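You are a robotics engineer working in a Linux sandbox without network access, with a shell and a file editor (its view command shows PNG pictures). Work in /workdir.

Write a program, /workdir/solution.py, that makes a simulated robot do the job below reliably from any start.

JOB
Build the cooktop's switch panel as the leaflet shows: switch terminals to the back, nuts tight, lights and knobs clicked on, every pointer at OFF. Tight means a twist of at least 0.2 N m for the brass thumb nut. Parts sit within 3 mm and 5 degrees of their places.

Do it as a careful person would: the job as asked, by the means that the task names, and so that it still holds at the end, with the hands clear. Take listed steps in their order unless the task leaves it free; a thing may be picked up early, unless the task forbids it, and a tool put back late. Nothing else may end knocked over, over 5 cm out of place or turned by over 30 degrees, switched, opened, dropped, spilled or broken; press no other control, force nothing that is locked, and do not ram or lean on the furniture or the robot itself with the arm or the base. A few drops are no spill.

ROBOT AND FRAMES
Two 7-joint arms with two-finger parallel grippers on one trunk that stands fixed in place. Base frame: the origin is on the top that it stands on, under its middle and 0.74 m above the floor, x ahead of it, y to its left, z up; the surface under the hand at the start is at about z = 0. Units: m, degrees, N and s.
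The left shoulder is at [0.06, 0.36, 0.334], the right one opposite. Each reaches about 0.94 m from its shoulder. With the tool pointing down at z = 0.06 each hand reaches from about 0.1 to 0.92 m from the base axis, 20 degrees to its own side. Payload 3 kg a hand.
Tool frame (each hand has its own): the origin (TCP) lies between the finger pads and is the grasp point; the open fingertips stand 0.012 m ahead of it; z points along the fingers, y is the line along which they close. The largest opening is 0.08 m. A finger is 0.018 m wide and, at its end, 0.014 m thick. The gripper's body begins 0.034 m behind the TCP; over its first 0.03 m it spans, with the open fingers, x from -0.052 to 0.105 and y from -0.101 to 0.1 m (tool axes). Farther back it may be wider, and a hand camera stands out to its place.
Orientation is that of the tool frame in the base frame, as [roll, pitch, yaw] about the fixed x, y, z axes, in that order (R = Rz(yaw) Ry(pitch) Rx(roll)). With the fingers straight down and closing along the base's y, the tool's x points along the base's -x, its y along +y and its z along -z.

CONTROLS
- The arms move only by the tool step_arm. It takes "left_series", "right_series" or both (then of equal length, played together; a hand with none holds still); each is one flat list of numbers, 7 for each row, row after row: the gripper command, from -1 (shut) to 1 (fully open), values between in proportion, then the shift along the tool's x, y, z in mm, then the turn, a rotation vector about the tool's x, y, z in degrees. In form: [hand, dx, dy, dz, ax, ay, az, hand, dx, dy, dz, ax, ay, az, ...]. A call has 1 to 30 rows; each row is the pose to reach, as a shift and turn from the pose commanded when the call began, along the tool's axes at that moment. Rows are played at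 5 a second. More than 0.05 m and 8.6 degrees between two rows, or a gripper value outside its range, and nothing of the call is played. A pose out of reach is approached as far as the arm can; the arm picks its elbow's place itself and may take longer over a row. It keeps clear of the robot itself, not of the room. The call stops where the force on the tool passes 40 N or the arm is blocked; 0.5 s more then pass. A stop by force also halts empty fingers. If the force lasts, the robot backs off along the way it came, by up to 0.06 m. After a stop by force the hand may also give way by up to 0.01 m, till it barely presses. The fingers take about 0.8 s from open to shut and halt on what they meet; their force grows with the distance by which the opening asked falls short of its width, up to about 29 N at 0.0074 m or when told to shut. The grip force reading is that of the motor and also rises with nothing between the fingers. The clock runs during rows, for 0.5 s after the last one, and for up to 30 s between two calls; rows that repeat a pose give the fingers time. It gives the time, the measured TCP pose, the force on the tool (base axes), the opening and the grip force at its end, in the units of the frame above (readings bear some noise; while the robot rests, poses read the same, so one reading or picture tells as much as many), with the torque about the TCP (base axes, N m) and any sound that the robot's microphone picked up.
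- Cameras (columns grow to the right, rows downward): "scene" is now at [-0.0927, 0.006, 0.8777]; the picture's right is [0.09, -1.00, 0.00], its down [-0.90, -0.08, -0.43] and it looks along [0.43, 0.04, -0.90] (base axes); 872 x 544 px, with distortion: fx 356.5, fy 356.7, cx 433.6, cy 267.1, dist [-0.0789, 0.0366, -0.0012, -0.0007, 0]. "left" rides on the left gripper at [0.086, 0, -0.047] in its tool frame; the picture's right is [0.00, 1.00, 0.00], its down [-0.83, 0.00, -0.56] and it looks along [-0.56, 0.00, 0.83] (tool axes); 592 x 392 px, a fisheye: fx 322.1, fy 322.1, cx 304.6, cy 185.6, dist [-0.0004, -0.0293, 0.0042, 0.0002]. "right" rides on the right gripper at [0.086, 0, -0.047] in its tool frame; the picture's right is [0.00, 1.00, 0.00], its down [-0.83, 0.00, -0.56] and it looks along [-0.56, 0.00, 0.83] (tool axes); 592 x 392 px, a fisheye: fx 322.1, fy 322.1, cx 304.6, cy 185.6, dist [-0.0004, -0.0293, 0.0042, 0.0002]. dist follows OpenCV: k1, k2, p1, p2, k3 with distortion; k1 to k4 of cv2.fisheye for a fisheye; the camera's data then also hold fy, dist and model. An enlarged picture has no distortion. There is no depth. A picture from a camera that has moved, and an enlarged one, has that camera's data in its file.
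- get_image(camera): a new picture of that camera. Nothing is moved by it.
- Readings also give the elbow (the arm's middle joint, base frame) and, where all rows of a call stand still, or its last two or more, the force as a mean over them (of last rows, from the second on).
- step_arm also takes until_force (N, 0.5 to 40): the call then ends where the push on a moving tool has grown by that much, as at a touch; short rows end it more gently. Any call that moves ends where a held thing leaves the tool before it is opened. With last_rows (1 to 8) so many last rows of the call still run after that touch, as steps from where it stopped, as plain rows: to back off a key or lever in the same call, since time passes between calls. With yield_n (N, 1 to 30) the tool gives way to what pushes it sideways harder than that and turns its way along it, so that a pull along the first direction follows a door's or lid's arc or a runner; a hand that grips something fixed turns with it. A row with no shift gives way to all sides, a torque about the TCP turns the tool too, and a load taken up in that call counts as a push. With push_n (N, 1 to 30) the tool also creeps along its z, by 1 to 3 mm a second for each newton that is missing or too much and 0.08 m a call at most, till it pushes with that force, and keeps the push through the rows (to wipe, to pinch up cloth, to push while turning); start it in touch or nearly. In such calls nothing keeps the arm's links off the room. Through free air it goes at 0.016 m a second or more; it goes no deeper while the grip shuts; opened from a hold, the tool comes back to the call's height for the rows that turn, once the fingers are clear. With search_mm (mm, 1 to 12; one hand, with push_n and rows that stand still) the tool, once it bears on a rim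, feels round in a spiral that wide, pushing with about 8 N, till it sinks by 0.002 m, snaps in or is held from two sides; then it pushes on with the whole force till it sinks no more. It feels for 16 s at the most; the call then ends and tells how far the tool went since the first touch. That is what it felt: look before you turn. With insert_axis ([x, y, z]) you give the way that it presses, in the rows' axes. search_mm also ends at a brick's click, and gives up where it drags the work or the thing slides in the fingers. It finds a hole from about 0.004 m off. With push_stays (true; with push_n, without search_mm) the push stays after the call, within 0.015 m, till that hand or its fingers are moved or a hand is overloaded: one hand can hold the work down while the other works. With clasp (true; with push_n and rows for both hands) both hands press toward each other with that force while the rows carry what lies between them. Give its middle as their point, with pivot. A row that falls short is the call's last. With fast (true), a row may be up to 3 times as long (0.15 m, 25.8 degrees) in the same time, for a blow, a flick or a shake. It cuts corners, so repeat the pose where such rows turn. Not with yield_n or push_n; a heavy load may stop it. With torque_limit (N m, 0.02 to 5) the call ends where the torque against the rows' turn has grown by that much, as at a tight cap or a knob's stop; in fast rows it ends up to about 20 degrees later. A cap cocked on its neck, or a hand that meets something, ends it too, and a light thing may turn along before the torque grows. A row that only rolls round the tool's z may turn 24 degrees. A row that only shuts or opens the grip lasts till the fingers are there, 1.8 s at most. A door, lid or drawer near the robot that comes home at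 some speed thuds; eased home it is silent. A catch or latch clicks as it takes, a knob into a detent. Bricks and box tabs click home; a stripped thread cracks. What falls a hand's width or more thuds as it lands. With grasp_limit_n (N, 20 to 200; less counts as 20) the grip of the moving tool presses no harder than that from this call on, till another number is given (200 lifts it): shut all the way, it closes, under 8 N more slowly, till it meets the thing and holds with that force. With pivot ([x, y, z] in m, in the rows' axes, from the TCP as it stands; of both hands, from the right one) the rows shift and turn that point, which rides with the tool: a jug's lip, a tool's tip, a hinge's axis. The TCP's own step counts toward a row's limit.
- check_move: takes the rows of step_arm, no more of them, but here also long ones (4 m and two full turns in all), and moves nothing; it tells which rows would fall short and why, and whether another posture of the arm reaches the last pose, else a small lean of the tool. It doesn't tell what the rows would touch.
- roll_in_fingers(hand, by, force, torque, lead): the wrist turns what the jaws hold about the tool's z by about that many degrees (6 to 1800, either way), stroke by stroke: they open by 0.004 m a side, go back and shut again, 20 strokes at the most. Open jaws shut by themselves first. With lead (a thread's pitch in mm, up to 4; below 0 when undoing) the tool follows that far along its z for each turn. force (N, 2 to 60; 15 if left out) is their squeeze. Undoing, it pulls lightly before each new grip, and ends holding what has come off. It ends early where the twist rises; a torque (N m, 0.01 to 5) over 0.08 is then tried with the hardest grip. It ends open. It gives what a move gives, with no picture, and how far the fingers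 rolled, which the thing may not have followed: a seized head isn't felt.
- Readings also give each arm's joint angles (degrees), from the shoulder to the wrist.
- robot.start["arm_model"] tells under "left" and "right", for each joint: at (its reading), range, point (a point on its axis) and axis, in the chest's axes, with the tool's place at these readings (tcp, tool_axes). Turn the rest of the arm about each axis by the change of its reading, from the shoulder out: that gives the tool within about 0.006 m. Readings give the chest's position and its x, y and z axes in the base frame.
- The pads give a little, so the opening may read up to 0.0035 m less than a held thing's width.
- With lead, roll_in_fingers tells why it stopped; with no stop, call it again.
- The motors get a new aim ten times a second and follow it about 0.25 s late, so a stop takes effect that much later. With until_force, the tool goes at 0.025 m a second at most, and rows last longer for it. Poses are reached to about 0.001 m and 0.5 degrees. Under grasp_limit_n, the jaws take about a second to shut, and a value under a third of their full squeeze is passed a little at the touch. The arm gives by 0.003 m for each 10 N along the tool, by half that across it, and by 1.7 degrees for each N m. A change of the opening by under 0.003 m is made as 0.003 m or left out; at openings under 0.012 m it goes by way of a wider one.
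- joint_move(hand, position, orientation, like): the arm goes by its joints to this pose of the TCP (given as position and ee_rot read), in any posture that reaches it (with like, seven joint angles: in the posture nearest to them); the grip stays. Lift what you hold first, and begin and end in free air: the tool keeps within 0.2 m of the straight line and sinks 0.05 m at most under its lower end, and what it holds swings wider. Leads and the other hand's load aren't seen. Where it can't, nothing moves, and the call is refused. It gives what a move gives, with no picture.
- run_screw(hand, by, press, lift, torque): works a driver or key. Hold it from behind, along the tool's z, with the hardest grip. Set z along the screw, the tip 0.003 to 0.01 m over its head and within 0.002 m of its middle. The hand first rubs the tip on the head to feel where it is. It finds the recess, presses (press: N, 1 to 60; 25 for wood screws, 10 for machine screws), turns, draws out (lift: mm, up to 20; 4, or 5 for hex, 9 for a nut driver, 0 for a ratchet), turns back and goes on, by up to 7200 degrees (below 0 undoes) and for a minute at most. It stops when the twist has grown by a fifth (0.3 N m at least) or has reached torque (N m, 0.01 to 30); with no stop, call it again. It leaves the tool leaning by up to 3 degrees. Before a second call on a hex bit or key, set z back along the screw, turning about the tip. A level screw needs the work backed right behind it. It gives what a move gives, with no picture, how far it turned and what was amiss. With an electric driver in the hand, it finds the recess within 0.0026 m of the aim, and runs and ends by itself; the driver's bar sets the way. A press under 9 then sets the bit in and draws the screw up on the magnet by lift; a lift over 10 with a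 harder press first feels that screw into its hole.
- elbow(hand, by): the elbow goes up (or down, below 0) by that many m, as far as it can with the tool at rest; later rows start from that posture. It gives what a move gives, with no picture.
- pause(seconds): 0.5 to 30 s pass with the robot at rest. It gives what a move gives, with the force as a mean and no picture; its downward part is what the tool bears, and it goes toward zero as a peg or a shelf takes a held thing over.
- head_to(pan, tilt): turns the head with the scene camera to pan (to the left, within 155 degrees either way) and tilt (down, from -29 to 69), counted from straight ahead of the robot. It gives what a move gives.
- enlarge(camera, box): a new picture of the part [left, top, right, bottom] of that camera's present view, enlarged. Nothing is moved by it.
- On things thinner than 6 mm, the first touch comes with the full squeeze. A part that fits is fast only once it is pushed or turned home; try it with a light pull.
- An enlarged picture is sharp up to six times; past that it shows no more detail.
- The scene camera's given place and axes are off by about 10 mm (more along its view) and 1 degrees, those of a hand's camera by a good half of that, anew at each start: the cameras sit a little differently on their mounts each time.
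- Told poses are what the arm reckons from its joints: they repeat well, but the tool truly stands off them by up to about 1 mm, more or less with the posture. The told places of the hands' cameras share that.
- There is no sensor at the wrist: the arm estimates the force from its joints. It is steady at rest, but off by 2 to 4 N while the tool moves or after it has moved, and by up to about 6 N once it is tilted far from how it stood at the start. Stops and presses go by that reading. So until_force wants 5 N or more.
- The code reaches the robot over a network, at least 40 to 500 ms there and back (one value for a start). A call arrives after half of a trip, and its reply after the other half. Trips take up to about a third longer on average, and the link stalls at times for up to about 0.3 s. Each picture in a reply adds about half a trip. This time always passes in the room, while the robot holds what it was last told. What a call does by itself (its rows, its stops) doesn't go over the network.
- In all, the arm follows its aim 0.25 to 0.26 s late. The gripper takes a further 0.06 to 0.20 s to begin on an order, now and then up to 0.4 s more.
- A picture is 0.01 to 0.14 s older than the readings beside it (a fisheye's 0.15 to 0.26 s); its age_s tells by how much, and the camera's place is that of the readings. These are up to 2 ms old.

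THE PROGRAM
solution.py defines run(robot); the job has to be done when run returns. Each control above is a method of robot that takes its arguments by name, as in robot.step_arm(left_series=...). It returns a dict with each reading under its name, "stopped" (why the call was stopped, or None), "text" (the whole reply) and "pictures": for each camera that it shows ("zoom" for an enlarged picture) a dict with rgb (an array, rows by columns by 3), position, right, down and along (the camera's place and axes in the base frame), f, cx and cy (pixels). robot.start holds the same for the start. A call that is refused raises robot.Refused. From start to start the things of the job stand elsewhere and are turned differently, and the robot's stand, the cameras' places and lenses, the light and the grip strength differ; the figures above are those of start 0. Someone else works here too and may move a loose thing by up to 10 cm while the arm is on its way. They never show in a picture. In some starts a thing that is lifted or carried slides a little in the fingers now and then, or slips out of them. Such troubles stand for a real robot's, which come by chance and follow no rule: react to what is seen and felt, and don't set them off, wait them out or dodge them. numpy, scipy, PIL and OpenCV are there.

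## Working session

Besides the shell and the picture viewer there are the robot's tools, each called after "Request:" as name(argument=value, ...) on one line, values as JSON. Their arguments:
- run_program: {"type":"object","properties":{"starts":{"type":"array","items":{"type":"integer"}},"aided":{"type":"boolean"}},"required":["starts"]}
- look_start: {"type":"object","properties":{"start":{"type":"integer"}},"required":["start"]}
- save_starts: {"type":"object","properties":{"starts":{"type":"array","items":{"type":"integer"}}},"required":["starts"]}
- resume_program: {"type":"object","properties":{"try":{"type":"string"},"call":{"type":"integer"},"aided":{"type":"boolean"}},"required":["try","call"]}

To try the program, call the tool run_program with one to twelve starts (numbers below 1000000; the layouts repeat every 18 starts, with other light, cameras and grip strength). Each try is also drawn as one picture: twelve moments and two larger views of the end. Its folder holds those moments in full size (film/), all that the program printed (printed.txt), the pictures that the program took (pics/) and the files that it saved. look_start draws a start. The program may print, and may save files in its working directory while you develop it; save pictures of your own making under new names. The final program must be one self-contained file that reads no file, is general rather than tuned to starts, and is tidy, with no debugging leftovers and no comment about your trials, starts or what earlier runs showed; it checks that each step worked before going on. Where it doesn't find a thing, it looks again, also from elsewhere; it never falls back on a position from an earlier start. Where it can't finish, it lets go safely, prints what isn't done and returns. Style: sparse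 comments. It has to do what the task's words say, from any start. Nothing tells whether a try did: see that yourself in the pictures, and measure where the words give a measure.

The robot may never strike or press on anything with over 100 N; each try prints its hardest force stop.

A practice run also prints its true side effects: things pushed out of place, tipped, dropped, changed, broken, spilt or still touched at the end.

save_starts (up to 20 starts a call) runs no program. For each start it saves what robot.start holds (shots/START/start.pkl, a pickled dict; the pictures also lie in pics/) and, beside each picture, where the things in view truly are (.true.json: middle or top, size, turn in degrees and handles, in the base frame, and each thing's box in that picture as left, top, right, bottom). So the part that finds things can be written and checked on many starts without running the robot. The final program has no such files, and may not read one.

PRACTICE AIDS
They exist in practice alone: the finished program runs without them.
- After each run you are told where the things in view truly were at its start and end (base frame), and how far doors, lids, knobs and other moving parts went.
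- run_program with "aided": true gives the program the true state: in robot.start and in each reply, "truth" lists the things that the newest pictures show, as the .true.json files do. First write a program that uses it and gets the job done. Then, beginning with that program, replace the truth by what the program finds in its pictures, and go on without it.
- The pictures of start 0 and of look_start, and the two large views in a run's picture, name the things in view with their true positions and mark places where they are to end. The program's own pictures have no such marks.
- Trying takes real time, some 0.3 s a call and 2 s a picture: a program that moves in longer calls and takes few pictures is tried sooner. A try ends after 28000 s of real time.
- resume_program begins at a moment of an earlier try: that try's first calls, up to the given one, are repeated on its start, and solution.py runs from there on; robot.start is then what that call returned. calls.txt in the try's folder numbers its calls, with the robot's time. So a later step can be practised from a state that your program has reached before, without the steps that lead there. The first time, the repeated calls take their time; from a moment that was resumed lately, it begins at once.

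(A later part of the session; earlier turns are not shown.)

```bash
cd /workdir; cat dev/core.py; cat dev/parts.py
```

```text
"""Builds the cooktop's switch panel.

Lengths are in mm, angles in degrees, poses 4x4 matrices in the base frame.
A part's frame has x to its back, y to its left and z up.
"""
import contextlib
import functools
import itertools

import cv2
import numpy as np
from numpy.linalg import inv, norm
from scipy.optimize import least_squares
from scipy.spatial import cKDTree
from scipy.spatial.transform import Rotation


class Trouble(Exception):
    """A step did not work."""


class Refusal(Trouble):
    """A move cannot be made."""


# ---------------------------------------------------------------- geometry

def spin(axis, angle):
    a = np.radians(angle)
    k = "xyz".index(axis)
    i, j = (k + 1) % 3, (k + 2) % 3
    m = np.zeros(np.shape(a) + (3, 3))
    m[..., k, k] = 1
    m[..., i, i] = m[..., j, j] = np.cos(a)
    m[..., j, i] = np.sin(a)
    m[..., i, j] = -np.sin(a)
    return m


def pose_of(position, axes):
    pose = np.eye(4)
    pose[:3, :3], pose[:3, 3] = axes, position
    return pose


def shift(x=0.0, y=0.0, z=0.0):
    return pose_of((x, y, z), np.eye(3))


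def turn(axis, angle):
    return pose_of((0, 0, 0), spin(axis, angle))


def twist(v):
    return pose_of(v[:3], Rotation.from_rotvec(v[3:], degrees=True).as_matrix())


def untwist(pose):
    return np.r_[pose[:3, 3], Rotation.from_matrix(pose[:3, :3]).as_rotvec(degrees=True)]


def apart(a, b):
    v = untwist(inv(a) @ b)
    return norm(v[:3]), norm(v[3:])


def between(a, b, count):
    v = untwist(inv(a) @ b)
    return [a @ twist(v * (i + 1) / count) for i in range(count)]


def carry(pose, points):
    return np.asarray(points, float) @ pose[:3, :3].T + pose[:3, 3]


def heading(v):
    return np.degrees(np.arctan2(v[1], v[0]))


def lattice(xs, ys, zs, step=8):
    ticks = [np.linspace(a, b, int(np.ceil((b - a) / step)) + 1) for a, b in (xs, ys, zs)]
    return np.stack(np.meshgrid(*ticks), -1).reshape(-1, 3)


def circle(radius, z, x=0.0, y=0.0, count=24):
    a = np.linspace(0, 2 * np.pi, count, endpoint=False)
    return np.stack([x + radius * np.cos(a), y + radius * np.sin(a), z + 0 * a], 1)


def tilt(pose):
    return np.degrees(np.arccos(np.clip(pose[2, 2], -1, 1)))


def ramp(values, low, high):
    return np.clip((values - low) / (high - low), 0, 1)


def best_of(score, centre, spread, count=600, rounds=4, narrowing=0.4, enough=-np.inf):
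    """Random search for the highest score, narrowing round by round."""
    random = np.random.default_rng(0)
    for i in range(rounds):
        trials = centre + np.multiply(spread, narrowing ** i) * random.uniform(-1, 1, (count, len(centre)))
        trials[0] = centre
        values = score(trials)
        centre = trials[values.argmax()]
        if values.max() < enough:
            break
    return centre, values.max()


DOWN = np.diag([-1.0, 1, -1, 1])


# -------------------------------------------------------------------- arms

def beads(link, a, b, radius, count, guard=8):
    return [(link, *p, radius, radius + guard) for p in np.linspace(a, b, count)]


LIMITS = np.array([[-164, 164], [-99, 99], [-164, 164], [6, 174], [-164, 164], [-33, 179], [-209, 119]])
UPPER_ARM, FOREARM, WRIST = np.array([[82.5, 0, 316], [-82.5, 0, 384], [-88, 0, 207]])

# Balls that fill an arm: link, centre in the link's frame, radius, and radius as the robot's own guard sees it.
BODY = np.array(
    beads(0, (0, 0, -310), (0, 0, -200), 76, 4, 20) + beads(0, (-70, -22, -300), (-70, 22, -300), 80, 2)
    + beads(1, (0, 0, -160), (0, -70, 0), 60, 5)
    + beads(2, (0, 70, 0), (0, 0, 170), 60, 5) + beads(2, (0, 0, 0), (0, 0, 80), 60, 2)
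    + beads(3, (-82, 0, -110), (0, 55, 0), 60, 4) + beads(4, (0, -55, 0), (-82, 0, 110), 60, 4)
    + beads(5, (0, 0, -230), (0, 40, -170), 57, 2) + beads(5, (0, 75, -140), (0, 85, -50), 35, 3)
    + beads(5, (0, 30, 0), (0, 70, 0), 55, 2, 2)
    + beads(6, (0, 0, 0), (-88, 0, -30), 55, 3) + beads(6, (-88, 0, 20), (-88, 0, 65), 47, 2)
    + beads(7, (0, -66, -122), (0, 66, -122), 30, 3) + beads(7, (0, -72, -68), (0, 72, -68), 34, 5)
    + beads(7, (-43, -14, -55), (-43, 14, -55), 14, 2, 7) + beads(7, (50, 0, -85), (91, 0, -68), 22, 2, 3)
    + beads(7, (0, -42, 0), (0, 42, 0), 13, 4, 6))


def hand_boxes(opening):
    """The hand as boxes in the tool frame: lower and upper corners, and the margin to keep."""
    y = opening / 2
    boxes = [(-9, y, -8, 9, y + 14, 12, 1.5), (-10, y + 2, -34, 10, y + 24, -8, 1),
             (-9, -y - 14, -8, 9, -y, 12, 1.5), (-10, -y - 24, -34, 10, -y - 2, -8, 1),
             (-23, -90, -50, 21, 90, -34.5, 2), (-18, -100, -50, 18, 100, -38, 2), (-33, -102, -100, 33, 102, -46, 3),
             (-52, -26, -100, -30, 26, -46, 3), (30, -8, -100, 80, 8, -62, 3), (75, -14, -75, 104, 14, -46, 3)]
    boxes = np.array(boxes)
    return boxes[:, :3], boxes[:, 3:6], boxes[:, 6]


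def hand_height(pose, opening):
    """How far the hand's lowest corner is over the bench."""
    low, high, _ = hand_boxes(opening)
    return pose[2, 3] + np.minimum(low * pose[2, :3], high * pose[2, :3]).sum(1).min()


class Arm:
    def __init__(self, side, reply):
        self.side = side
        self.outward = 1 if side == "left" else -1
        self.shoulder = np.array([60, 360 * self.outward, 334.3])
        self.sense = np.array([-self.outward, 1] * 3 + [-self.outward])
        self.body = BODY
        self.read(reply)
        self.aim, self.opening, self.parking, self.retreat = self.pose, 80, None, []

    def read(self, reply):
        def get(name):
            return np.array(reply[f"{self.side}_{name}"], float)

        self.joints, self.gap = get("joint angles"), get("finger_gap") * 1000
        self.pose = pose_of(get("position") * 1000,
                            Rotation.from_euler("xyz", get("ee_rot"), degrees=True).as_matrix())

    def bear(self, points):
        """Counts these points (tool frame) as part of the hand."""
        self.body = np.vstack([BODY] + [np.r_[7, p, 4, 4] for p in points])

    def links(self, joints):
        q = np.asarray(joints, float) * self.sense
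        axes = [spin("z", 0 * q[..., 0])]
        for i, axis in enumerate("zyzyzyz"):
            axes.append(axes[-1] @ spin(axis, q[..., i]))
        shoulder = self.shoulder + 0 * q[..., :3]
        elbow = shoulder + axes[3] @ UPPER_ARM
        wrist = elbow + axes[4] @ FOREARM
        origins = [shoulder] * 3 + [elbow] * 2 + [wrist] * 2 + [wrist + axes[6] @ WRIST]
        return np.stack(origins, -2), np.stack(axes, -3)

    def tool(self, joints):
        origins, axes = self.links(joints)
        return pose_of(origins[7], axes[7])

    def lowest(self, pose):
        hand = self.body[self.body[:, 0] == 7]
        return (carry(pose, hand[:, 1:4])[:, 2] - hand[:, 4]).min()

    def balls(self, joints):
        origins, axes = self.links(joints)
        link = self.body[:, 0].astype(int)
        return origins[..., link, :] + (axes[..., link, :, :] @ self.body[:, 1:4, None])[..., 0]

    def solve(self, pose):
        """All postures that reach a pose, in steps of the last joint."""
        q7 = np.arange(LIMITS[6, 0] + 3, LIMITS[6, 1] - 2, 2.5) * self.sense[6]
        r6 = pose[:3, :3] @ spin("z", -q7)
        v6 = np.einsum("nji,nj->ni", r6, self.shoulder - pose[:3, 3] + r6 @ WRIST)
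        a, b = norm(UPPER_ARM), norm(FOREARM)
        found = []
        with np.errstate(invalid="ignore"):
            q4 = np.degrees(np.arccos(((v6 ** 2).sum(1) - a * a - b * b) / (2 * a * b))
                            + np.arctan2(UPPER_ARM[0], UPPER_ARM[2]) - np.arctan2(FOREARM[0], FOREARM[2]))
            v4 = -FOREARM - spin("y", -q4) @ UPPER_ARM
            for s, t in itertools.product((1, -1), repeat=2):
                q6 = np.degrees(s * np.arccos(v4[:, 2] / np.hypot(v6[:, 0], v6[:, 2]))
                                - np.arctan2(v6[:, 0], v6[:, 2]))
                q5 = heading(v4.T) - heading(np.einsum("nij,nj->in", spin("y", q6), v6))
                r3 = r6 @ spin("y", -q6) @ spin("z", -q5) @ spin("y", -q4)
                q1, q3 = heading(t * r3[:, :, 2].T), heading(t * r3[:, 2].T * [[-1], [1], [0]])
                q = np.stack([q1, t * np.degrees(np.arccos(r3[:, 2, 2])), q3, q4, q5, q6], 1)
                found.append(np.c_[(q + 180) % 360 - 180, q7] * self.sense)
        found = np.vstack(found)
        return found[((found > LIMITS[:, 0] + 1.5) & (found < LIMITS[:, 1] - 1.5)).all(1)]


def strain(joints):
    """How awkward postures are."""
    room = np.minimum(joints - LIMITS[:, 0], LIMITS[:, 1] - joints)
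    return (np.maximum(np.array([15, 15, 15, 8, 15, 10, 20]) - room, 0).sum(1) * 3
            + abs(joints) @ [0.05, 0, 0.25, 0, 0.3, 0, 0] + np.maximum(80 - joints[:, 3], 0))


def gaps(a, a_radii, b, b_radii):
    d = (a ** 2).sum(-1)[..., :, None] + (b ** 2).sum(-1)[..., None, :] - 2 * a @ np.swapaxes(b, -1, -2)
    return (np.sqrt(np.maximum(d, 0)) - a_radii[:, None] - b_radii).min((-1, -2))


# ------------------------------------------------------------------ motion

POLE = np.array(beads(0, (0, 0, 0), (-93, 0, 880), 26, 30) + beads(0, (0, 0, 10), (0, 0, 30), 46, 2)
                + beads(0, (0, 0, 103), (68, 0, 103), 16, 5))
TRUNK = np.array(beads(0, (0, 0, 0), (0, 0, 300), 8, 12) + beads(0, (0, 0, 334), (0, 0, 334), 40, 1))
TRAVEL_FLOOR = 82


class Motion:
    """Moves the arms, clear of each other and of the known surroundings."""

    def __init__(self, robot):
        self.robot = robot
        self.arms = [Arm(side, robot.start) for side in ("left", "right")]
        self.walls = cKDTree([[0, 0, -1000]])
        self.random = np.random.default_rng(0)
        self.stopped, self.verdict, self.snapped, self.barred = "", "", False, []

    def other(self, arm):
        return self.arms[arm is self.arms[0]]

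    def call(self, control, **args):
        try:
            reply = getattr(self.robot, control)(**args)
        except self.robot.Refused as refusal:
            raise Refusal(f"{control} was refused: {refusal}") from None
        if "left_position" in reply:
            for arm in self.arms:
                arm.read(reply)
        self.stopped = reply.get("stopped") or ""
        if "left the tool" in self.stopped:
            for arm in self.arms:
                arm.aim = arm.pose
            raise Trouble("a part slipped out of the fingers")
        heard = reply["text"].partition("heard:")[2]
        self.snapped = (self.snapped or "snap" in heard) and "pop" not in heard
        return reply

    def slack(self, arm, joints, floor=None, beside=None, reaching=False):
        """The clearance of each posture, less the margins; a reaching hand is checked elsewhere."""
        other = self.other(arm)
        at, link, radii, guard = arm.balls(joints), arm.body[:, 0], arm.body[:, 4], arm.body[:, 5]
        inner, outer, moving, hand = link <= 2, link >= 5, link >= 2, link == 7
        low, exposed = at[..., 2] - radii, moving & ~(hand & reaching)
        extra = 0 if floor is None else 8
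        slack = [gaps(at[:, outer], guard[outer], at[:, inner], guard[inner]) - 2 - extra,
                 gaps(at[:, moving], guard[moving], other.balls(other.joints if beside is None else beside),
                      other.body[:, 5]) - (2 if reaching else 36) - extra,
                 gaps(at[:, moving], radii[moving], POLE[:, 1:4], POLE[:, 4]) - 12 - extra,
                 gaps(at[:, moving], guard[moving], TRUNK[:, 1:4], TRUNK[:, 4]) - 2 - extra,
                 (self.walls.query(at[:, exposed], distance_upper_bound=130)[0] - radii[exposed]).min(1) - 14 - extra,
                 low[:, moving & ~hand].min(1) - 45]
        if floor is not None:
            slack.append(low[:, moving].min(1) - floor)
        return np.min(slack, 0)

    def postures(self, arm, poses, beside=None):
        """The cost and first posture of the easiest way to follow poses; None if there is none."""
        costs = last = None
        for pose in poses[::-1]:
            joints = arm.solve(pose)
            cost = strain(joints)
            if last is not None and len(joints):
                change = abs(joints[:, None] - last).max(2)
                cost += (costs + 0.5 * change + np.where(change > 45, np.inf, 0)).min(1)
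            best = [i for i in np.argsort(cost)[:70] if np.isfinite(cost[i])]
            if not best:
                return None
            slack = self.slack(arm, joints[best], beside=beside, reaching=pose is not poses[0])
            if slack.max() < 0:
                return None
            last, costs = joints[best][slack >= 0], (cost[best] + 2 * np.maximum(15 - slack, 0))[slack >= 0]
        costs = costs / len(poses) + 0.05 * abs(last - arm.joints).max(1)
        for way in self.barred:
            length, angle = apart(way.poses[-1], poses[-1])
            if way.arm is arm and length < 40:
                alike = abs(last - way.joints) < 15
                costs += 30 * alike[:, :6].all(1) + np.where(alike.all(1) & (length < 8), np.inf, 0)
                costs += way.penalty if max(length, angle) < 4 else 0
        return (costs.min(), last[costs.argmin()]) if np.isfinite(costs.min()) else None

    def route(self, arm, goal):
        ends = np.array([arm.joints, goal])
        excused = np.minimum(self.slack(arm, ends, TRAVEL_FLOOR), 0) - 2

        def free(a, b):
            joints = np.linspace(a, b, int(abs(a - b).max() / 2.5) + 2)
            least = np.minimum((excused + 0.25 * abs(joints[:, None] - ends).max(2)).min(1), 0)
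            return (self.slack(arm, joints, TRAVEL_FLOOR) >= least).all()

        def nudged(joints, mean, spread, count):
            return np.clip(joints + self.random.normal(mean, spread, (count, 7)), LIMITS[:, 0] + 4, LIMITS[:, 1] - 4)

        def roomier(path):
            """A path with one more step, to where the arm has more room."""
            vias = nudged(path[-1], 0, self.random.uniform(4, 14), 120)
            vias = vias[np.argsort(-self.slack(arm, vias, TRAVEL_FLOOR))[:6]]
            return next((path + [via] for via in vias if free(path[-1], via)), path)

        if free(*ends):
            return [goal]
        trees = [[[ends[0]]], [[ends[1]]]]
        for i in range(1500):
            if i % 20 == 19:
                for tree in trees:
                    cramped = [path for path in tree[-3:] if self.slack(arm, path[-1][None], TRAVEL_FLOOR)[0] < 25]
                    tree += [roomier(path) for path in cramped[-1:]]
            via = ends[0] + self.random.choice([0, 1, self.random.random()]) * (ends[1] - ends[0])
            via = nudged(via, [0, -8, 0, -12, 0, 10, 0], 6 + i / 12, 1)[0]
            if arm.tool(via)[2, 3] > 500 + i / 3 or self.slack(arm, via[None], TRAVEL_FLOOR)[0] < 10:
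                continue
            joined = []
            for tree in trees:
                path = min(tree, key=lambda p: norm(p[-1] - via))
                if free(path[-1], via):
                    tree.append(path + [via])
                    joined.append(path)
            if len(joined) == 2:
                path, short = joined[0] + [via] + joined[1][::-1], [0]
< truncated lines 354-399 >
...rows[:, 4:], rows[1:, 4:]):
            if norm(row - last) > 200:
                row *= 1 - 360 / norm(row)
        return {f"{arm.side}_series": rows.ravel().tolist()}

    def reachable(self, arm, poses):
        self.verdict = self.call("check_move", **self.series(arm, poses))["text"]
        return "fall short" not in self.verdict

    def glide(self, arm, *goals, speed=120, **options):
        """Straight moves through the goals; True if the last one was reached."""
        poses = [arm.aim]
        for goal in goals:
            length, angle = apart(poses[-1], goal)
            poses += between(poses[-1], goal, int(max(length * 5, angle * 15) / speed) + 1)
        for i in range(1, len(poses), 30):
            rows = poses[i:i + 30]
            reply = self.call("step_arm", **self.series(arm, rows), **options)
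            length, angle = apart(arm.pose, rows[-1])
            if reply["stopped"] or length > 3 or angle > 2.5:
                arm.aim = arm.pose
                return False
            arm.aim = rows[-1]
        return True

    def grip(self, arm, opening):
        if opening != arm.opening:
            arm.opening = opening
            self.call("step_arm", **self.series(arm, [arm.aim]))

    def withdraw(self, arm):
        """Takes the hand back the way it came, up to where it can travel."""
        points, arm.retreat = [pose[:3, 3] for pose in arm.retreat], []
        if points:
            points[0] = np.r_[arm.aim[:2, 3], max(points[0][2], arm.aim[2, 3])]
            self.glide(arm, *[pose_of(point, arm.aim[:3, :3]) for point in points], speed=100)
        if arm.lowest(arm.aim) < TRAVEL_FLOOR:
            self.glide(arm, shift(z=TRAVEL_FLOOR + 8 - arm.lowest(arm.aim)) @ arm.aim, speed=100)

    def feel_round(self, arm):
        """Searches for a hole under what the hand holds."""
        self.call("step_arm", **self.series(arm, [arm.aim] * 3), push_n=8, search_mm=4,
                  insert_axis=(-arm.aim[2, :3]).tolist())
        arm.aim = arm.pose
from core import *


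# ------------------------------------------------------------------- parts

class Solid:
    """A convex prism; without height it is a marking."""

    def __init__(self, corners, low, top, pose=np.eye(4)):
        self.corners, self.low, self.top, self.pose = np.array(corners, float), low, top, pose
        self.sides = np.roll(self.corners, -1, 0) - self.corners
        self.normals = self.sides[:, ::-1] * [1, -1] / norm(self.sides, axis=1)[:, None]

    def moved(self, pose):
        return Solid(self.corners, self.low, self.top, pose @ self.pose)

    def rim(self, step, trim=0.0):
        """Points along the outline, and the side that each lies on."""
        lengths = norm(self.sides, axis=1)
        counts = np.clip(np.round(lengths / step), 1, 60).astype(int)
        side = np.repeat(np.arange(len(counts)), counts)
        share = np.concatenate([(np.arange(n) + 0.5) / n for n in counts])
        share = 0.5 + (share - 0.5) * np.maximum(1 - 2 * trim / lengths[side], 0)
        return self.corners[side] + share[:, None] * self.sides[side], side

    def vertices(self):
        return carry(self.pose, np.vstack([raised(self.corners, z) for z in (self.low, self.top)]))

    def cloud(self):
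        rim = self.corners[::2] if len(self.corners) > 4 else np.vstack([self.corners, self.rim(9)[0]])
        middle = rim.mean(0)
        rings = np.linspace(1, 0, int(np.ptp(rim, axis=0).min() / 20) + 1, endpoint=False)
        points = [raised(middle + share * (rim - middle), self.top) for share in rings[1:]]
        points += [raised(rim, z) for z in np.linspace(self.top, self.low, int((self.top - self.low + 6) / 10) + 1)]
        return carry(self.pose, np.vstack(points))

    def filling(self):
        points = self.cloud()
        inward = points.mean(0) - points
        return np.vstack([points + np.clip(inward, -1.5, 1.5), (points + 0.5 * inward)[::2]])

    def edges(self, eye):
        """Points on the edges that face an eye, and their directions."""
        eye = carry(inv(self.pose), eye)
        facing = ((eye[:2] - self.corners) * self.normals).sum(1) > 0
        rim, side = self.rim(2, 1.5)
        ways = raised(self.normals[side, ::-1] * [-1, 1], 0)
        points = [raised(rim, self.top)]
        if self.top - self.low > 2:
            heights = np.arange(self.low + 1.5, self.top - 1, 1.5)
            upright = [np.r_[c, z] for c in self.corners[facing != np.roll(facing, 1)] for z in heights]
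            points += [raised(rim, self.low), np.reshape(upright, (-1, 3))]
            ways = np.vstack([ways, ways, np.tile([0, 0, 1], (len(upright), 1))])
        return carry(self.pose, np.vstack(points)), ways @ self.pose[:3, :3].T

    def hides(self, eye, points, grown=-0.15):
        back = inv(self.pose)
        eye, points = carry(back, eye), carry(back, points)
        normals = np.vstack([raised(self.normals, 0), [[0, 0, 1], [0, 0, -1]]])
        limits = np.r_[(self.normals * self.corners).sum(1), self.top, -self.low] + grown
        rate = (points - eye) @ normals.T + 1e-9
        reach = (limits - normals @ eye) / rate
        enter, leave = np.where(rate < 0, reach, 0).max(1), np.where(rate > 0, reach, 1).min(1)
        return enter < np.minimum(leave, 1)


def raised(points, z):
    return np.c_[points[:, :2], np.full(len(points), z)]


def box(xs, ys, zs):
    return Solid([(xs[0], ys[0]), (xs[1], ys[0]), (xs[1], ys[1]), (xs[0], ys[1])], *zs)


def drum(radius, zs, x=0.0, y=0.0):
    return Solid(circle(radius * 1.005, 0, x, y, 32)[:, :2], *zs)


def discs(radii, z, x=0.0, y=0.0, count=12):
    return np.vstack([circle(radius, z, x, y, count) for radius in radii])


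def around(xs, ys, step):
    return raised(box(xs, ys, (0, 0)).rim(step)[0], 0)


def area(xs, ys, z, step):
    return lattice(xs, ys, (z, z), step)


class Grasp:
    """The pads' lowest bumps at a pinch: a level frame whose y is the line along which the fingers close.

    fits: the part can be mounted from this grasp.
    """

    def __init__(self, pinch, width, fits, lean, offset, room, cost):
        self.pinch, self.width, self.fits, self.opening = pinch, width, fits, width + room
        self.cost = cost + abs(lean) + 3 * abs(offset) + 2 * (16 - room)
        self.pose = pinch @ shift(offset) @ leaning(lean)


@functools.cache
def leaning(lean):
    return DOWN @ turn("y", lean) @ shift(5.5 * np.sign(lean), 0, -8.4)


def holds(point, width, fits, yaws, leans=(0,), offsets=(0,), cost=0):
    return [Grasp(pinch, width, fits, lean, offset, room, cost)
            for pinch in (shift(*point) @ turn("z", yaw) for yaw in yaws)
            for lean, offset, room in itertools.product(leans, offsets, (16, 7))]


def touches(height, play):
    """Places where the shut fingers, or one finger of the open hand, press their rubber on a flat top."""
    offsets, asides = sorted({0, -play, play}), sorted({0, -47, 47, -47 - play, 47 + play})
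    return [Grasp(turn("z", yaw) @ shift(0, aside, height - 2 + abs(spin("y", lean)[2]) @ (3.5, 0, 3.6)),
                  80 * bool(aside), True, lean, offset, 0, abs(aside))
            for yaw, lean, offset, aside in itertools.product(FINE_YAW, (*LEANS[:-1], 42), offsets, asides)]


class Kind:
    """A sort of part as it rests, with its frame under its middle.

    looks: patches of (colour, weight, points) by which it is found; the first is the most striking.
    body: the frame by which it is mounted.
    """

    def __init__(self, name, solids, looks=(), grasps=(), symmetric=False, body=np.eye(4)):
        self.name, self.solids, self.looks, self.symmetric, self.body = name, solids, looks, symmetric, body
        self.grasps = sorted(grasps, key=lambda grasp: grasp.cost)
        self.cloud = np.vstack([solid.cloud() for solid in solids if solid.top > solid.low])
        low, high = self.cloud.min(0), self.cloud.max(0)
        self.middle, self.half, self.height = (low + high)[:2] / 2, (high - low)[:2] / 2, high[2]
        self.centre = (low + high) / 2

    def unrest(self, pose):
        """How far a pose is tipped from the way that the part rests on the bench."""
        return abs(tilt(pose @ self.body) - 90 * (self.name == "light"))


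ANY_YAW, FINE_YAW = range(0, 360, 30), range(0, 360, 15)
BOTH_WAYS, ACROSS = (0, 180), (90, 270)
LEANS, STEEP = (0, -15, 15, -25, 30, -35, 45), (50, 55)
SEATS, POSTS, LAMPS = (99, 33, -33, -99), (152, -152), {"red": 66, "orange": -66}
TERMINALS = (-13.5, -4.5, 4.5, 13.5)

SWITCH = Kind(
    "switch",
    [box((-22, 22), (-20, 20), (0, 23.6)), box((-19, 19), (-17, 17), (24, 25.6)), drum(4.8, (25.6, 31)),
     drum(3, (32, 51))] + [box((22, 31), (y - 3, y + 3), (16.9, 17.7)) for y in TERMINALS],
    [("grey", 1, np.vstack([around((-16, 16), (-14, 14), 4), around((-11, 11), (-10, 10), 5)]) + [0, 0, 25.6]),
     ("solid", 1, around((-20.5, 20.5), (-18.5, 18.5), 4) + [0, 0, 24]),
     ("bench", 1.5, np.vstack([area((-25, -25), (-20, 20), 0, 5), area((-22, 22), (-23, -23), 0, 5),
                               area((-22, 22), (23, 23), 0, 5)])),
     ("brass", 0.1, np.array([(x, y, 17.7) for x in (26, 28, 30) for y in TERMINALS]))],
    holds((0, 0, 15), 40, True, BOTH_WAYS, LEANS) + holds((0, 0, 40), 6, False, ANY_YAW, LEANS + (55, 70))
    + holds((0, 0, 6), 44, False, ACROSS))
PLATE = Kind(
    "plate",
    [box((-29, 29), (-170, 170), (0, 3))] + [drum(5.7, (3, 3), 0, y) for y in SEATS]
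    + [drum(3.5, (3, 3), 0, y) for y in POSTS] + [drum(r, (3, 3), 17, y) for y in LAMPS.values() for r in (4.2, 9)],
    [("red", 0.3, discs([8], 3, 17, 66)), ("grey", 2, around((-25, 25), (-165, 165), 16) + [0, 0, 3]),
     ("bench", 2, around((-34, 34), (-176, 176), 16))],
    [grasp for z in (-3.5, 1.5, 4.4) for grasp in holds((0, 0, z), 58, True, ACROSS, offsets=(0, -8, 8, -16, 16))])
NUT = Kind(
    "nut", [drum(12.4, (4, 15)), drum(7, (0, 4)), drum(3.3, (15, 15))],
    [("brass", 1, discs([6.5, 10], 15)), ("bench", 1.5, discs([16], 0, count=24))],
    holds((0, 0, 7), 25, True, ANY_YAW) + holds((0, 0, 9), 25, False, FINE_YAW, LEANS[1:] + STEEP, (0, -2, 2)), True)
RING = Kind(
    "ring", [drum(21, (0, 8.3)), drum(5.5, (9, 9))],
    [("black", 1.5, discs([9, 14, 18.5], 9)), ("bench", 1.5, discs([24.5], 0, count=24))],
    holds((0, 0, 5.6), 42, True, ANY_YAW) + holds((0, 0, 6.2), 42, False, FINE_YAW, LEANS[1:], (0, -4, 4)), True)
KNOB = Kind(
    "knob", [drum(18.5, (0, 5.5)), box((-17.5, 17.5), (-5, 5), (8, 23.7)), box((4, 16), (-1.5, 1.5), (24, 24))],
    [("grey", 0.7, discs([9, 13, 16.5], 7)), ("bench", 1.5, discs([22], 0, count=24)),
     ("red", 0.4, area((6, 14), (0, 0), 24, 2)), ("grey", 0.3, area((-14, 1), (-2.5, 2.5), 24, 5))],
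    holds((0, 0, 15), 10, True, BOTH_WAYS) + holds((0, 0, 16), 10, False, BOTH_WAYS, LEANS[1:] + STEEP, (0, -8, 8))
    + holds((0, 0, 15), 35, False, ACROSS, LEANS + STEEP) + holds((0, 0, 5), 37, False, ANY_YAW)
    + holds((0, 0, 6.2), 37, False, FINE_YAW, LEANS[1:], (0, -3, 3), cost=40))
LIGHT = Kind(
    "light", [drum(6.5, (0, 10)), drum(4, (-13.5, 0))],
    [("lamp", 1.5, discs([1.5, 4.5], 10.5, count=8)), ("bench", 1.5, discs([10], 0))],
    holds((0, 0, 5.6), 13, True, ANY_YAW), True)
LYING = shift(5.25, 0, 6.5) @ turn("y", -90)
LYING_LIGHT = Kind(
    "light", [solid.moved(LYING) for solid in LIGHT.solids],
    [("lamp", 1, area((-3.5, 3.5), (-4, 4), 8, 3)), ("grey", 0.7, area((8, 17), (-2, 2), 7, 3)),
     ("bench", 1, around((-9, 23), (-10, 10), 4))],
    holds((0, 0, 6.5), 13, True, [180], [46]) + holds((0, 0, 6.3), 13, False, BOTH_WAYS, LEANS)
    + holds((7, 0, 5.6), 25, False, (60, 90, 120, 240, 270, 300), LEANS)
    + holds((0, 0, 6.3), 16, False, (-25, 25, 155, 205), LEANS, cost=25), True, LYING)
PANEL = Kind(
    "panel",
    [box((-36, 36), (-175, 175), (13, 14.5))] + [box((-17, 17), (y - 17, y + 17), (15.3, 15.3)) for y in SEATS]
    + [box((-50, 50), (-194.5, 194.5), (10, 11.5))]
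    + [solid for y in POSTS for solid in (drum(8.4, (14.5, 41.7), 0, y), drum(3, (41.7, 56.5), 0, y))],
    [("brown", 1, area((-12, 12), (87, 111), 15, 8)), ("brown", 1, area((-12, 12), (-45, -21), 15, 8)),
     ("grey", 2, around((-31, 31), (-170, 170), 16) + [0, 0, 14.5]),
     ("grey", 1, area((-28, 28), (168, 168), 14.5, 7)), ("grey", 1, area((-28, 28), (-168, -168), 14.5, 7)),
     ("wood", 2, around((-43, 43), (-185, 185), 16) + [0, 0, 11.5])])
HOLDER = Kind(
    "holder", [box((-18, 18), (-40, 40), (0, 20))] + [drum(5, (20, 20), 0, y) for y in (-22, 22)],
    [("hole", 1, discs([2.5], 20, 0, 22, 6)), ("hole", 1, discs([2.5], 20, 0, -22, 6)),
     ("wood", 3, around((-14, 14), (-36, 36), 8) + [0, 0, 20])])
REST = Kind("plate rest", [box((-35, 35), (y - 6, y + 6), (0, 16)) for y in (-123, 123)]
            + [box((-8, 8), (-131, 131), (0, 10))])
SHEET = turn("y", 29 - 90)
LEAFLET = Kind(
    "leaflet", [box((0, 303), (-210, 210), (-1, 0)).moved(SHEET)],
    [("grey", 2, carry(SHEET, area((5, 125), (-204, 204), 0, 30))),
     ("wood", 2, area((-5, -5), (-200, 200), 0, 15)),
     ("wood", 1, np.vstack([carry(SHEET, area((0, 30), (y, y), 0, 10)) for y in (-217, 217)]))])


class Part:
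    """fixed: it stays where it is; stray: it lies anyhow, after a fall."""

    def __init__(self, kind, pose, colour="", score=1.0, fixed=False, stray=False):
        self.kind, self.pose, self.colour, self.score, self.fixed, self.stray = kind, pose, colour, score, fixed, stray

    @property
    def spot(self):
        return self.pose[:2, 3]

    @property
    def name(self):
        return f"{self.colour} {self.kind.name}".strip()

    @property
    def solids(self):
        return [solid.moved(self.pose) for solid in self.kind.solids]

    @property
    def cloud(self):
        return carry(self.pose, self.kind.cloud)

    def pinches(self):
        """Level frames at which a stray part can be pinched, with their widths and costs."""
        for pinch, width in {g.pinch.tobytes(): (self.pose @ g.pinch, g.width) for g in self.kind.grasps}.values():
            y = pinch[:3, 1]
            if abs(y[2]) < 0.45:
                x = np.cross(y, (0, 0, 1)) / norm(y[:2])
                cost = 100 * abs(y[2]) + 5 * norm((pinch - self.pose)[:2, 3]) / np.sqrt(width)
                yield pose_of(pinch[:3, 3], np.c_[x, y, np.cross(x, y)]), width, cost
        for yaw in range(0, 360, 15):
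            pinch = shift(*self.solids[0].vertices().mean(0)) @ turn("z", yaw)
            x, y, z = carry(inv(pinch), self.cloud).T
            y = y[(abs(x) < 12) & (z > -5)]
            if np.ptp(y) < 63:
                yield pinch @ shift(0, (y.min() + y.max()) / 2), np.ptp(y), 150

    def grasps(self):
        if not self.stray:
            return self.kind.grasps
        return [Grasp(inv(self.pose) @ shift(z=lift) @ pinch, width, False, lean, 0, room, cost + 5 * lift)
                for pinch, width, cost in self.pinches()
                for lift, lean, room in itertools.product((0, 3), (*LEANS, 55), (16, 8))]
```

```bash
cd /workdir; sed -n 352,402p dev/core.py; cat dev/plan.py
```

```text
            if len(joined) == 2:
                path, short = joined[0] + [via] + joined[1][::-1], [0]
                while short[-1] < len(path) - 1:
                    k = short[-1]
                    short.append(next(j for j in range(len(path) - 1, k, -1) if j == k + 1 or free(path[k], path[j])))
                return [path[k] for k in short[1:]]
        raise Refusal(f"no clear way for the {arm.side} arm")

    def swing(self, arm, goal, pose=None, depth=0):
        """One joint move, halved while it is refused or the tool would stray from the straight line."""
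        way = arm.links(np.linspace(arm.joints, goal, 21))[0][:, 7]
        stray = norm(way - np.linspace(way[0], way[-1], 21), axis=1).max()
        pose = arm.tool(goal) if pose is None else pose
        reply = None
        if depth == 3 or (stray < 130 and way[:, 2].min() > way[[0, -1], 2].min() - 30):
            angles = Rotation.from_matrix(pose[:3, :3]).as_euler("xyz", degrees=True)
            try:
                reply = self.call("joint_move", hand=arm.side, position=(pose[:3, 3] / 1000).tolist(),
                                  orientation=angles.tolist(), like=goal.tolist())
            except Refusal:
                if depth == 3:
                    if self.glide(arm, pose, speed=80):
                        return
                    raise
        if reply is None:
            self.swing(arm, (arm.joints + goal) / 2, None, depth + 1)
            return self.swing(arm, goal, pose, depth + 1)
        arm.aim = pose
        if reply["stopped"] or apart(arm.pose, pose)[0] > 4:
            arm.aim = arm.pose
            raise Trouble(f"the {arm.side} arm was stopped on its way: {reply['stopped']}")

    def travel(self, arm, goal, pose=None):
        arm.parking = None
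        for attempt in range(3):
            routes = [self.route(arm, goal)]
            routes += [self.route(arm, goal) for _ in range(3) if len(routes[0]) > 1]
            try:
                for via in min(routes, key=lambda route: norm(np.diff([arm.joints, *route], axis=0), axis=1).sum()):
                    self.swing(arm, via, pose if via is goal else None)
                return
            except Refusal:
                if attempt == 2 or (attempt and len(routes) == 1):
                    raise

    def series(self, arm, poses):
        rows = np.array([np.r_[arm.opening / 40 - 1, untwist(inv(arm.aim) @ pose)] for pose in poses])
        for last, row in zip(rows[:, 4:], rows[1:, 4:]):
            if norm(row - last) > 200:
                row *= 1 - 360 / norm(row)
        return {f"{arm.side}_series": rows.ravel().tolist()}
from parts import *


# ---------------------------------------------------------------- planning

PARKED = np.array([-75.0, -12, 0, 108, 0, 72, 0])
STOWED = np.array([-10.0, -62, 0, 132, 0, 120, 0])

# In the panel's frame: the work area, the wall and the neighbouring work places, the scrap tray.
WORK_X, WORK_Y = (-270, 440), (-600, 480)
ROOM = np.vstack([lattice((495, 495), (-1500, 1500), (0, 900), 30)]
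                 + [lattice(xs, ys, zs, 30) for ys in ((680, 1500), (-1500, -680))
                    for xs, zs in (((-300, 230), (60, 60)), ((230, 230), (0, 320)), ((230, 495), (320, 320)))])
TRAY = box((-75, 132), (525, 740), (0, 34))


class Way:
    """How an arm gets down to a pose: its posture and the other arm's to begin with, and the poses from there on."""

    def __init__(self, arm, cost, joints, beside, poses):
        self.arm, self.cost, self.joints, self.beside, self.poses = arm, cost, joints, beside, poses
        self.penalty = 15


def cheapest(ways):
    return min((way for way in ways if way), key=lambda way: way.cost, default=None)


class Planner(Motion):
    def __init__(self, robot):
        super().__init__(robot)
        self.parts, self.panel = [], None
        self.clutter = np.zeros((0, 3))
        self.scenery = []

    def furnish(self, panel, leaflet):
        sheet = leaflet @ SHEET
        self.walls = cKDTree(np.vstack([carry(panel, ROOM), carry(sheet, area((0, 303), (-210, 210), 0, 15))]))
        self.clutter = np.vstack([TRAY.moved(panel).cloud(), carry(sheet, area((-4, 220), (-216, 216), 6, 8)),
                                  carry(panel, ROOM[(ROOM[:, 2] == 60) & (abs(ROOM[:, 1]) < 1000)])])
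        self.scenery = [TRAY.moved(panel), box((-4, 303), (-214, 214), (-1, 3)).moved(sheet), drum(50, (0, 15)),
                        box((-30, 85), (-22, 22), (0, 120))]
        for arm in self.arms:
            self.scenery += [drum(78, (0, 150), *arm.shoulder[:2]), box((-160, 0), (-100, 100), (0, 90)).moved(
                shift(*arm.shoulder[:2]))]

    def cloud(self, without=None):
        return np.vstack([self.clutter] + [part.cloud for part in self.parts if part is not without])

    def parkings(self, arm, spot):
        """Rest postures for work at a spot, with the shoulder's housing turned aside from what is near."""
        def aside(towards):
            return float(np.clip(-arm.outward * heading(towards), -60, 75))

        to_panel, to_spot = self.panel.spot - arm.shoulder[:2], spot[:2] - arm.shoulder[:2]
        firsts = [arm.parking] if arm.parking is not None and len(self.other(arm).body) > len(BODY) else []
        firsts += [round(aside(to_panel), -1) if norm(to_panel) < 400 else PARKED[0]]
        firsts += [round(aside(to_spot), -1)] if norm(to_spot) < 300 else []
        return [np.r_[first, PARKED[1], PARKED[0] - first, PARKED[3:]] for first in dict.fromkeys(firsts)]

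    def make_room(self, way):
        """Parks the other arm; the working one backs off if it is in the way."""
        other = self.other(way.arm)
        if other.parking != way.beside[0]:
            try:
                self.travel(other, way.beside)
            except Refusal:
                self.travel(way.arm, STOWED)
                self.travel(other, way.beside)
            other.parking = way.beside[0]

    def enter(self, way):
        """Takes an arm to the start of its way; a way that fails is not offered again."""
        try:
            self.make_room(way)
            self.travel(way.arm, way.joints, way.poses[0])
            if len(way.poses) > 1 and not self.reachable(way.arm, way.poses[1:]):
                way.penalty += 200 * ("no clear posture" in self.verdict)
                raise Refusal(f"the {way.arm.side} arm would fall short")
        except Refusal:
            self.barred.append(way)
            raise

    def way_along(self, arm, poses, cost=0):
        for i, beside in enumerate(self.parkings(self.other(arm), poses[-1][:3, 3])):
            found = self.postures(arm, poses, beside)
            if found:
                return Way(arm, found[0] + cost + 15 * i + 20 * (arm.parking is not None), found[1], beside, poses)
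        return None

    def off_the_stand(self, poses):
        """Which poses keep the hand clear of the arms' feet and the pole."""
        hand, feet, poses = BODY[BODY[:, 0] == 7], BODY[BODY[:, 0] == 0], np.reshape(poses, (-1, 4, 4))
        at = hand[:, 1:4] @ poses[:, :3, :3].transpose(0, 2, 1) + poses[:, None, :3, 3]
        return np.all([gaps(at, hand[:, 5], arm.shoulder + feet[:, 1:4], feet[:, 5]) > 2 for arm in self.arms]
                      + [gaps(at, hand[:, 4], POLE[:, 1:4], POLE[:, 4]) > 12], 0)

    @staticmethod
    def hand_clear(poses, opening, cloud):
        low, high, margin = hand_boxes(opening)
        if hand_height(poses[-1], opening) < 0.7:
            return False
        cloud = cloud[norm(cloud[:, :2] - poses[-1][:2, 3], axis=1) < 220]
        for a, b in zip(poses[::-1], poses[-2::-1]):
            for pose in [a] + between(a, b, 4)[:-1]:
                points = carry(inv(pose), cloud)
                points = points[(abs(points - [26, 0, -44]) < [84, 107, 60]).all(1)][:, None]
                if (norm(np.maximum(np.maximum(low - points, points - high), 0), axis=2) < margin).any():
                    return False
        return True

    def off_foot(self, spot):
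        """The level vector to a spot from the nearest of the arms' feet and the pole."""
        return np.r_[min([spot] + [spot - arm.shoulder[:2] for arm in self.arms], key=norm), 0]

    def way_to(self, arm, tool, opening, cloud, rise=30):
        """From above, or slanting in where the robot's own body is in the way."""
        if norm(tool[:3, 3] - arm.shoulder) > 960:
            return None
        lift = max(TRAVEL_FLOOR + 8 - arm.lowest(tool), rise + 10)
        outward = self.off_foot(tool[:2, 3])
        options = [(0, rise, 0)]
        if norm(outward) < 260:
            options += [(70, rise, 15)] + ([(90, 12, 30)] if tool[2, 3] < 32 else [])
        for away, near, penalty in options:
            poses = [shift(*(outward / norm(outward) * away + [0, 0, lift])) @ tool, shift(z=near) @ tool, tool]
            way = self.hand_clear(poses, opening, cloud) and self.way_along(arm, poses, penalty)
            if way:
                return way
        return None

    def detour(self, arm, start, end, radius):
        """The corners of a line across the bench that keeps off the things on it and within easy reach."""
        things = cKDTree(self.cloud()[:, :2])

        def corners(vias):
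            return np.stack(np.broadcast_arrays(start, vias[..., :2], vias[..., 2:], end), -2)

        def score(vias):
            legs = np.diff(corners(vias), axis=1)
            points = corners(vias)[:, :3, None] + np.linspace(0.03, 0.97, 16)[:, None] * legs[:, :, None]
            own, other = (norm(points - a.shoulder[:2], axis=-1) for a in (arm, self.other(arm)))
            awkward = ramp(abs(own - 540), 220, 270) + ramp(np.minimum(other - 50, norm(points, axis=-1)), 210, 150)
            risk = ramp(things.query(points)[0], radius + 30, radius - 10) + 2 * awkward
            return -(norm(legs, axis=2) * (1 + 6 * risk.mean(2))).sum(1)

        return corners(best_of(score, np.r_[2 * start + end, start + 2 * end] / 3, 220, 400)[0])

    def skim(self, arm, corners, end, yaw, floor):
        """Poses along a line, with the tool turning to its end pose, just clear of a floor and what stands on it."""
        lengths = np.r_[0, np.cumsum(norm(np.diff(corners, axis=0), axis=1) + 1e-6)]
        lean = untwist(inv(arm.aim) @ turn("z", -yaw) @ end) * [0, 0, 0, 1, 1, 1]
        shares = np.linspace(0, 1, int(max(lengths[-1] / 16, np.hypot(yaw, norm(lean)) / 6)) + 2)
        spots = np.stack([np.interp(shares * lengths[-1], lengths, c) for c in corners.T], 1)
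        poses = [pose_of((*spot, 0), spin("z", share * yaw) @ (arm.aim @ twist(share * lean))[:3, :3])
                 for spot, share in zip(spots, shares)]
        hand, cloud = arm.body[arm.body[:, 0] == 7], self.cloud()
        cloud, heights = cloud[cloud[:, 2] > floor], []
        for pose in poses:
            at = carry(pose, hand[:, 1:4])
            below = norm(at[:, None, :2] - cloud[:, :2], axis=2) < hand[:, 4:5] + 18
            heights.append((np.where(below, cloud[:, 2], floor).max(1) + hand[:, 4] + 8 - at[:, 2]).max())
        heights[0], heights[-1] = max(heights[0], arm.aim[2, 3]), max(heights[-1], end[2, 3])
        heights = (heights - lengths[-1] * abs(shares[:, None] - shares)).max(1)
        return [shift(z=height) @ pose for height, pose in zip(heights, poses)]

    def low_line(self, way, radius, floor):
        """Poses that take a load low and level to the lower part of its way; None if the arm cannot follow any."""
        arm, end = way.arm, way.poses[1]
        yaw = (heading(end[:3, 1]) - heading(arm.aim[:3, 1]) + 180) % 360 - 180
        ends = np.array([arm.aim[:2, 3], end[:2, 3]])
        for corners, yaw in itertools.product((self.detour(arm, *ends, radius), ends), (yaw, yaw - 360 * np.sign(yaw))):
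            line = self.skim(arm, corners, end, yaw, floor)
            probes = line[:-1:len(line) // 22 + 1] + line[-1:]
            if (max(pose[2, 3] for pose in line) < max(arm.aim[2, 3], way.poses[0][2, 3]) + 30
                    and self.hand_clear([line[-1], end], arm.gap, self.cloud())
                    and self.reachable(arm, probes + way.poses[1:] + way.poses[1::-1])):
                return line
        return None
```

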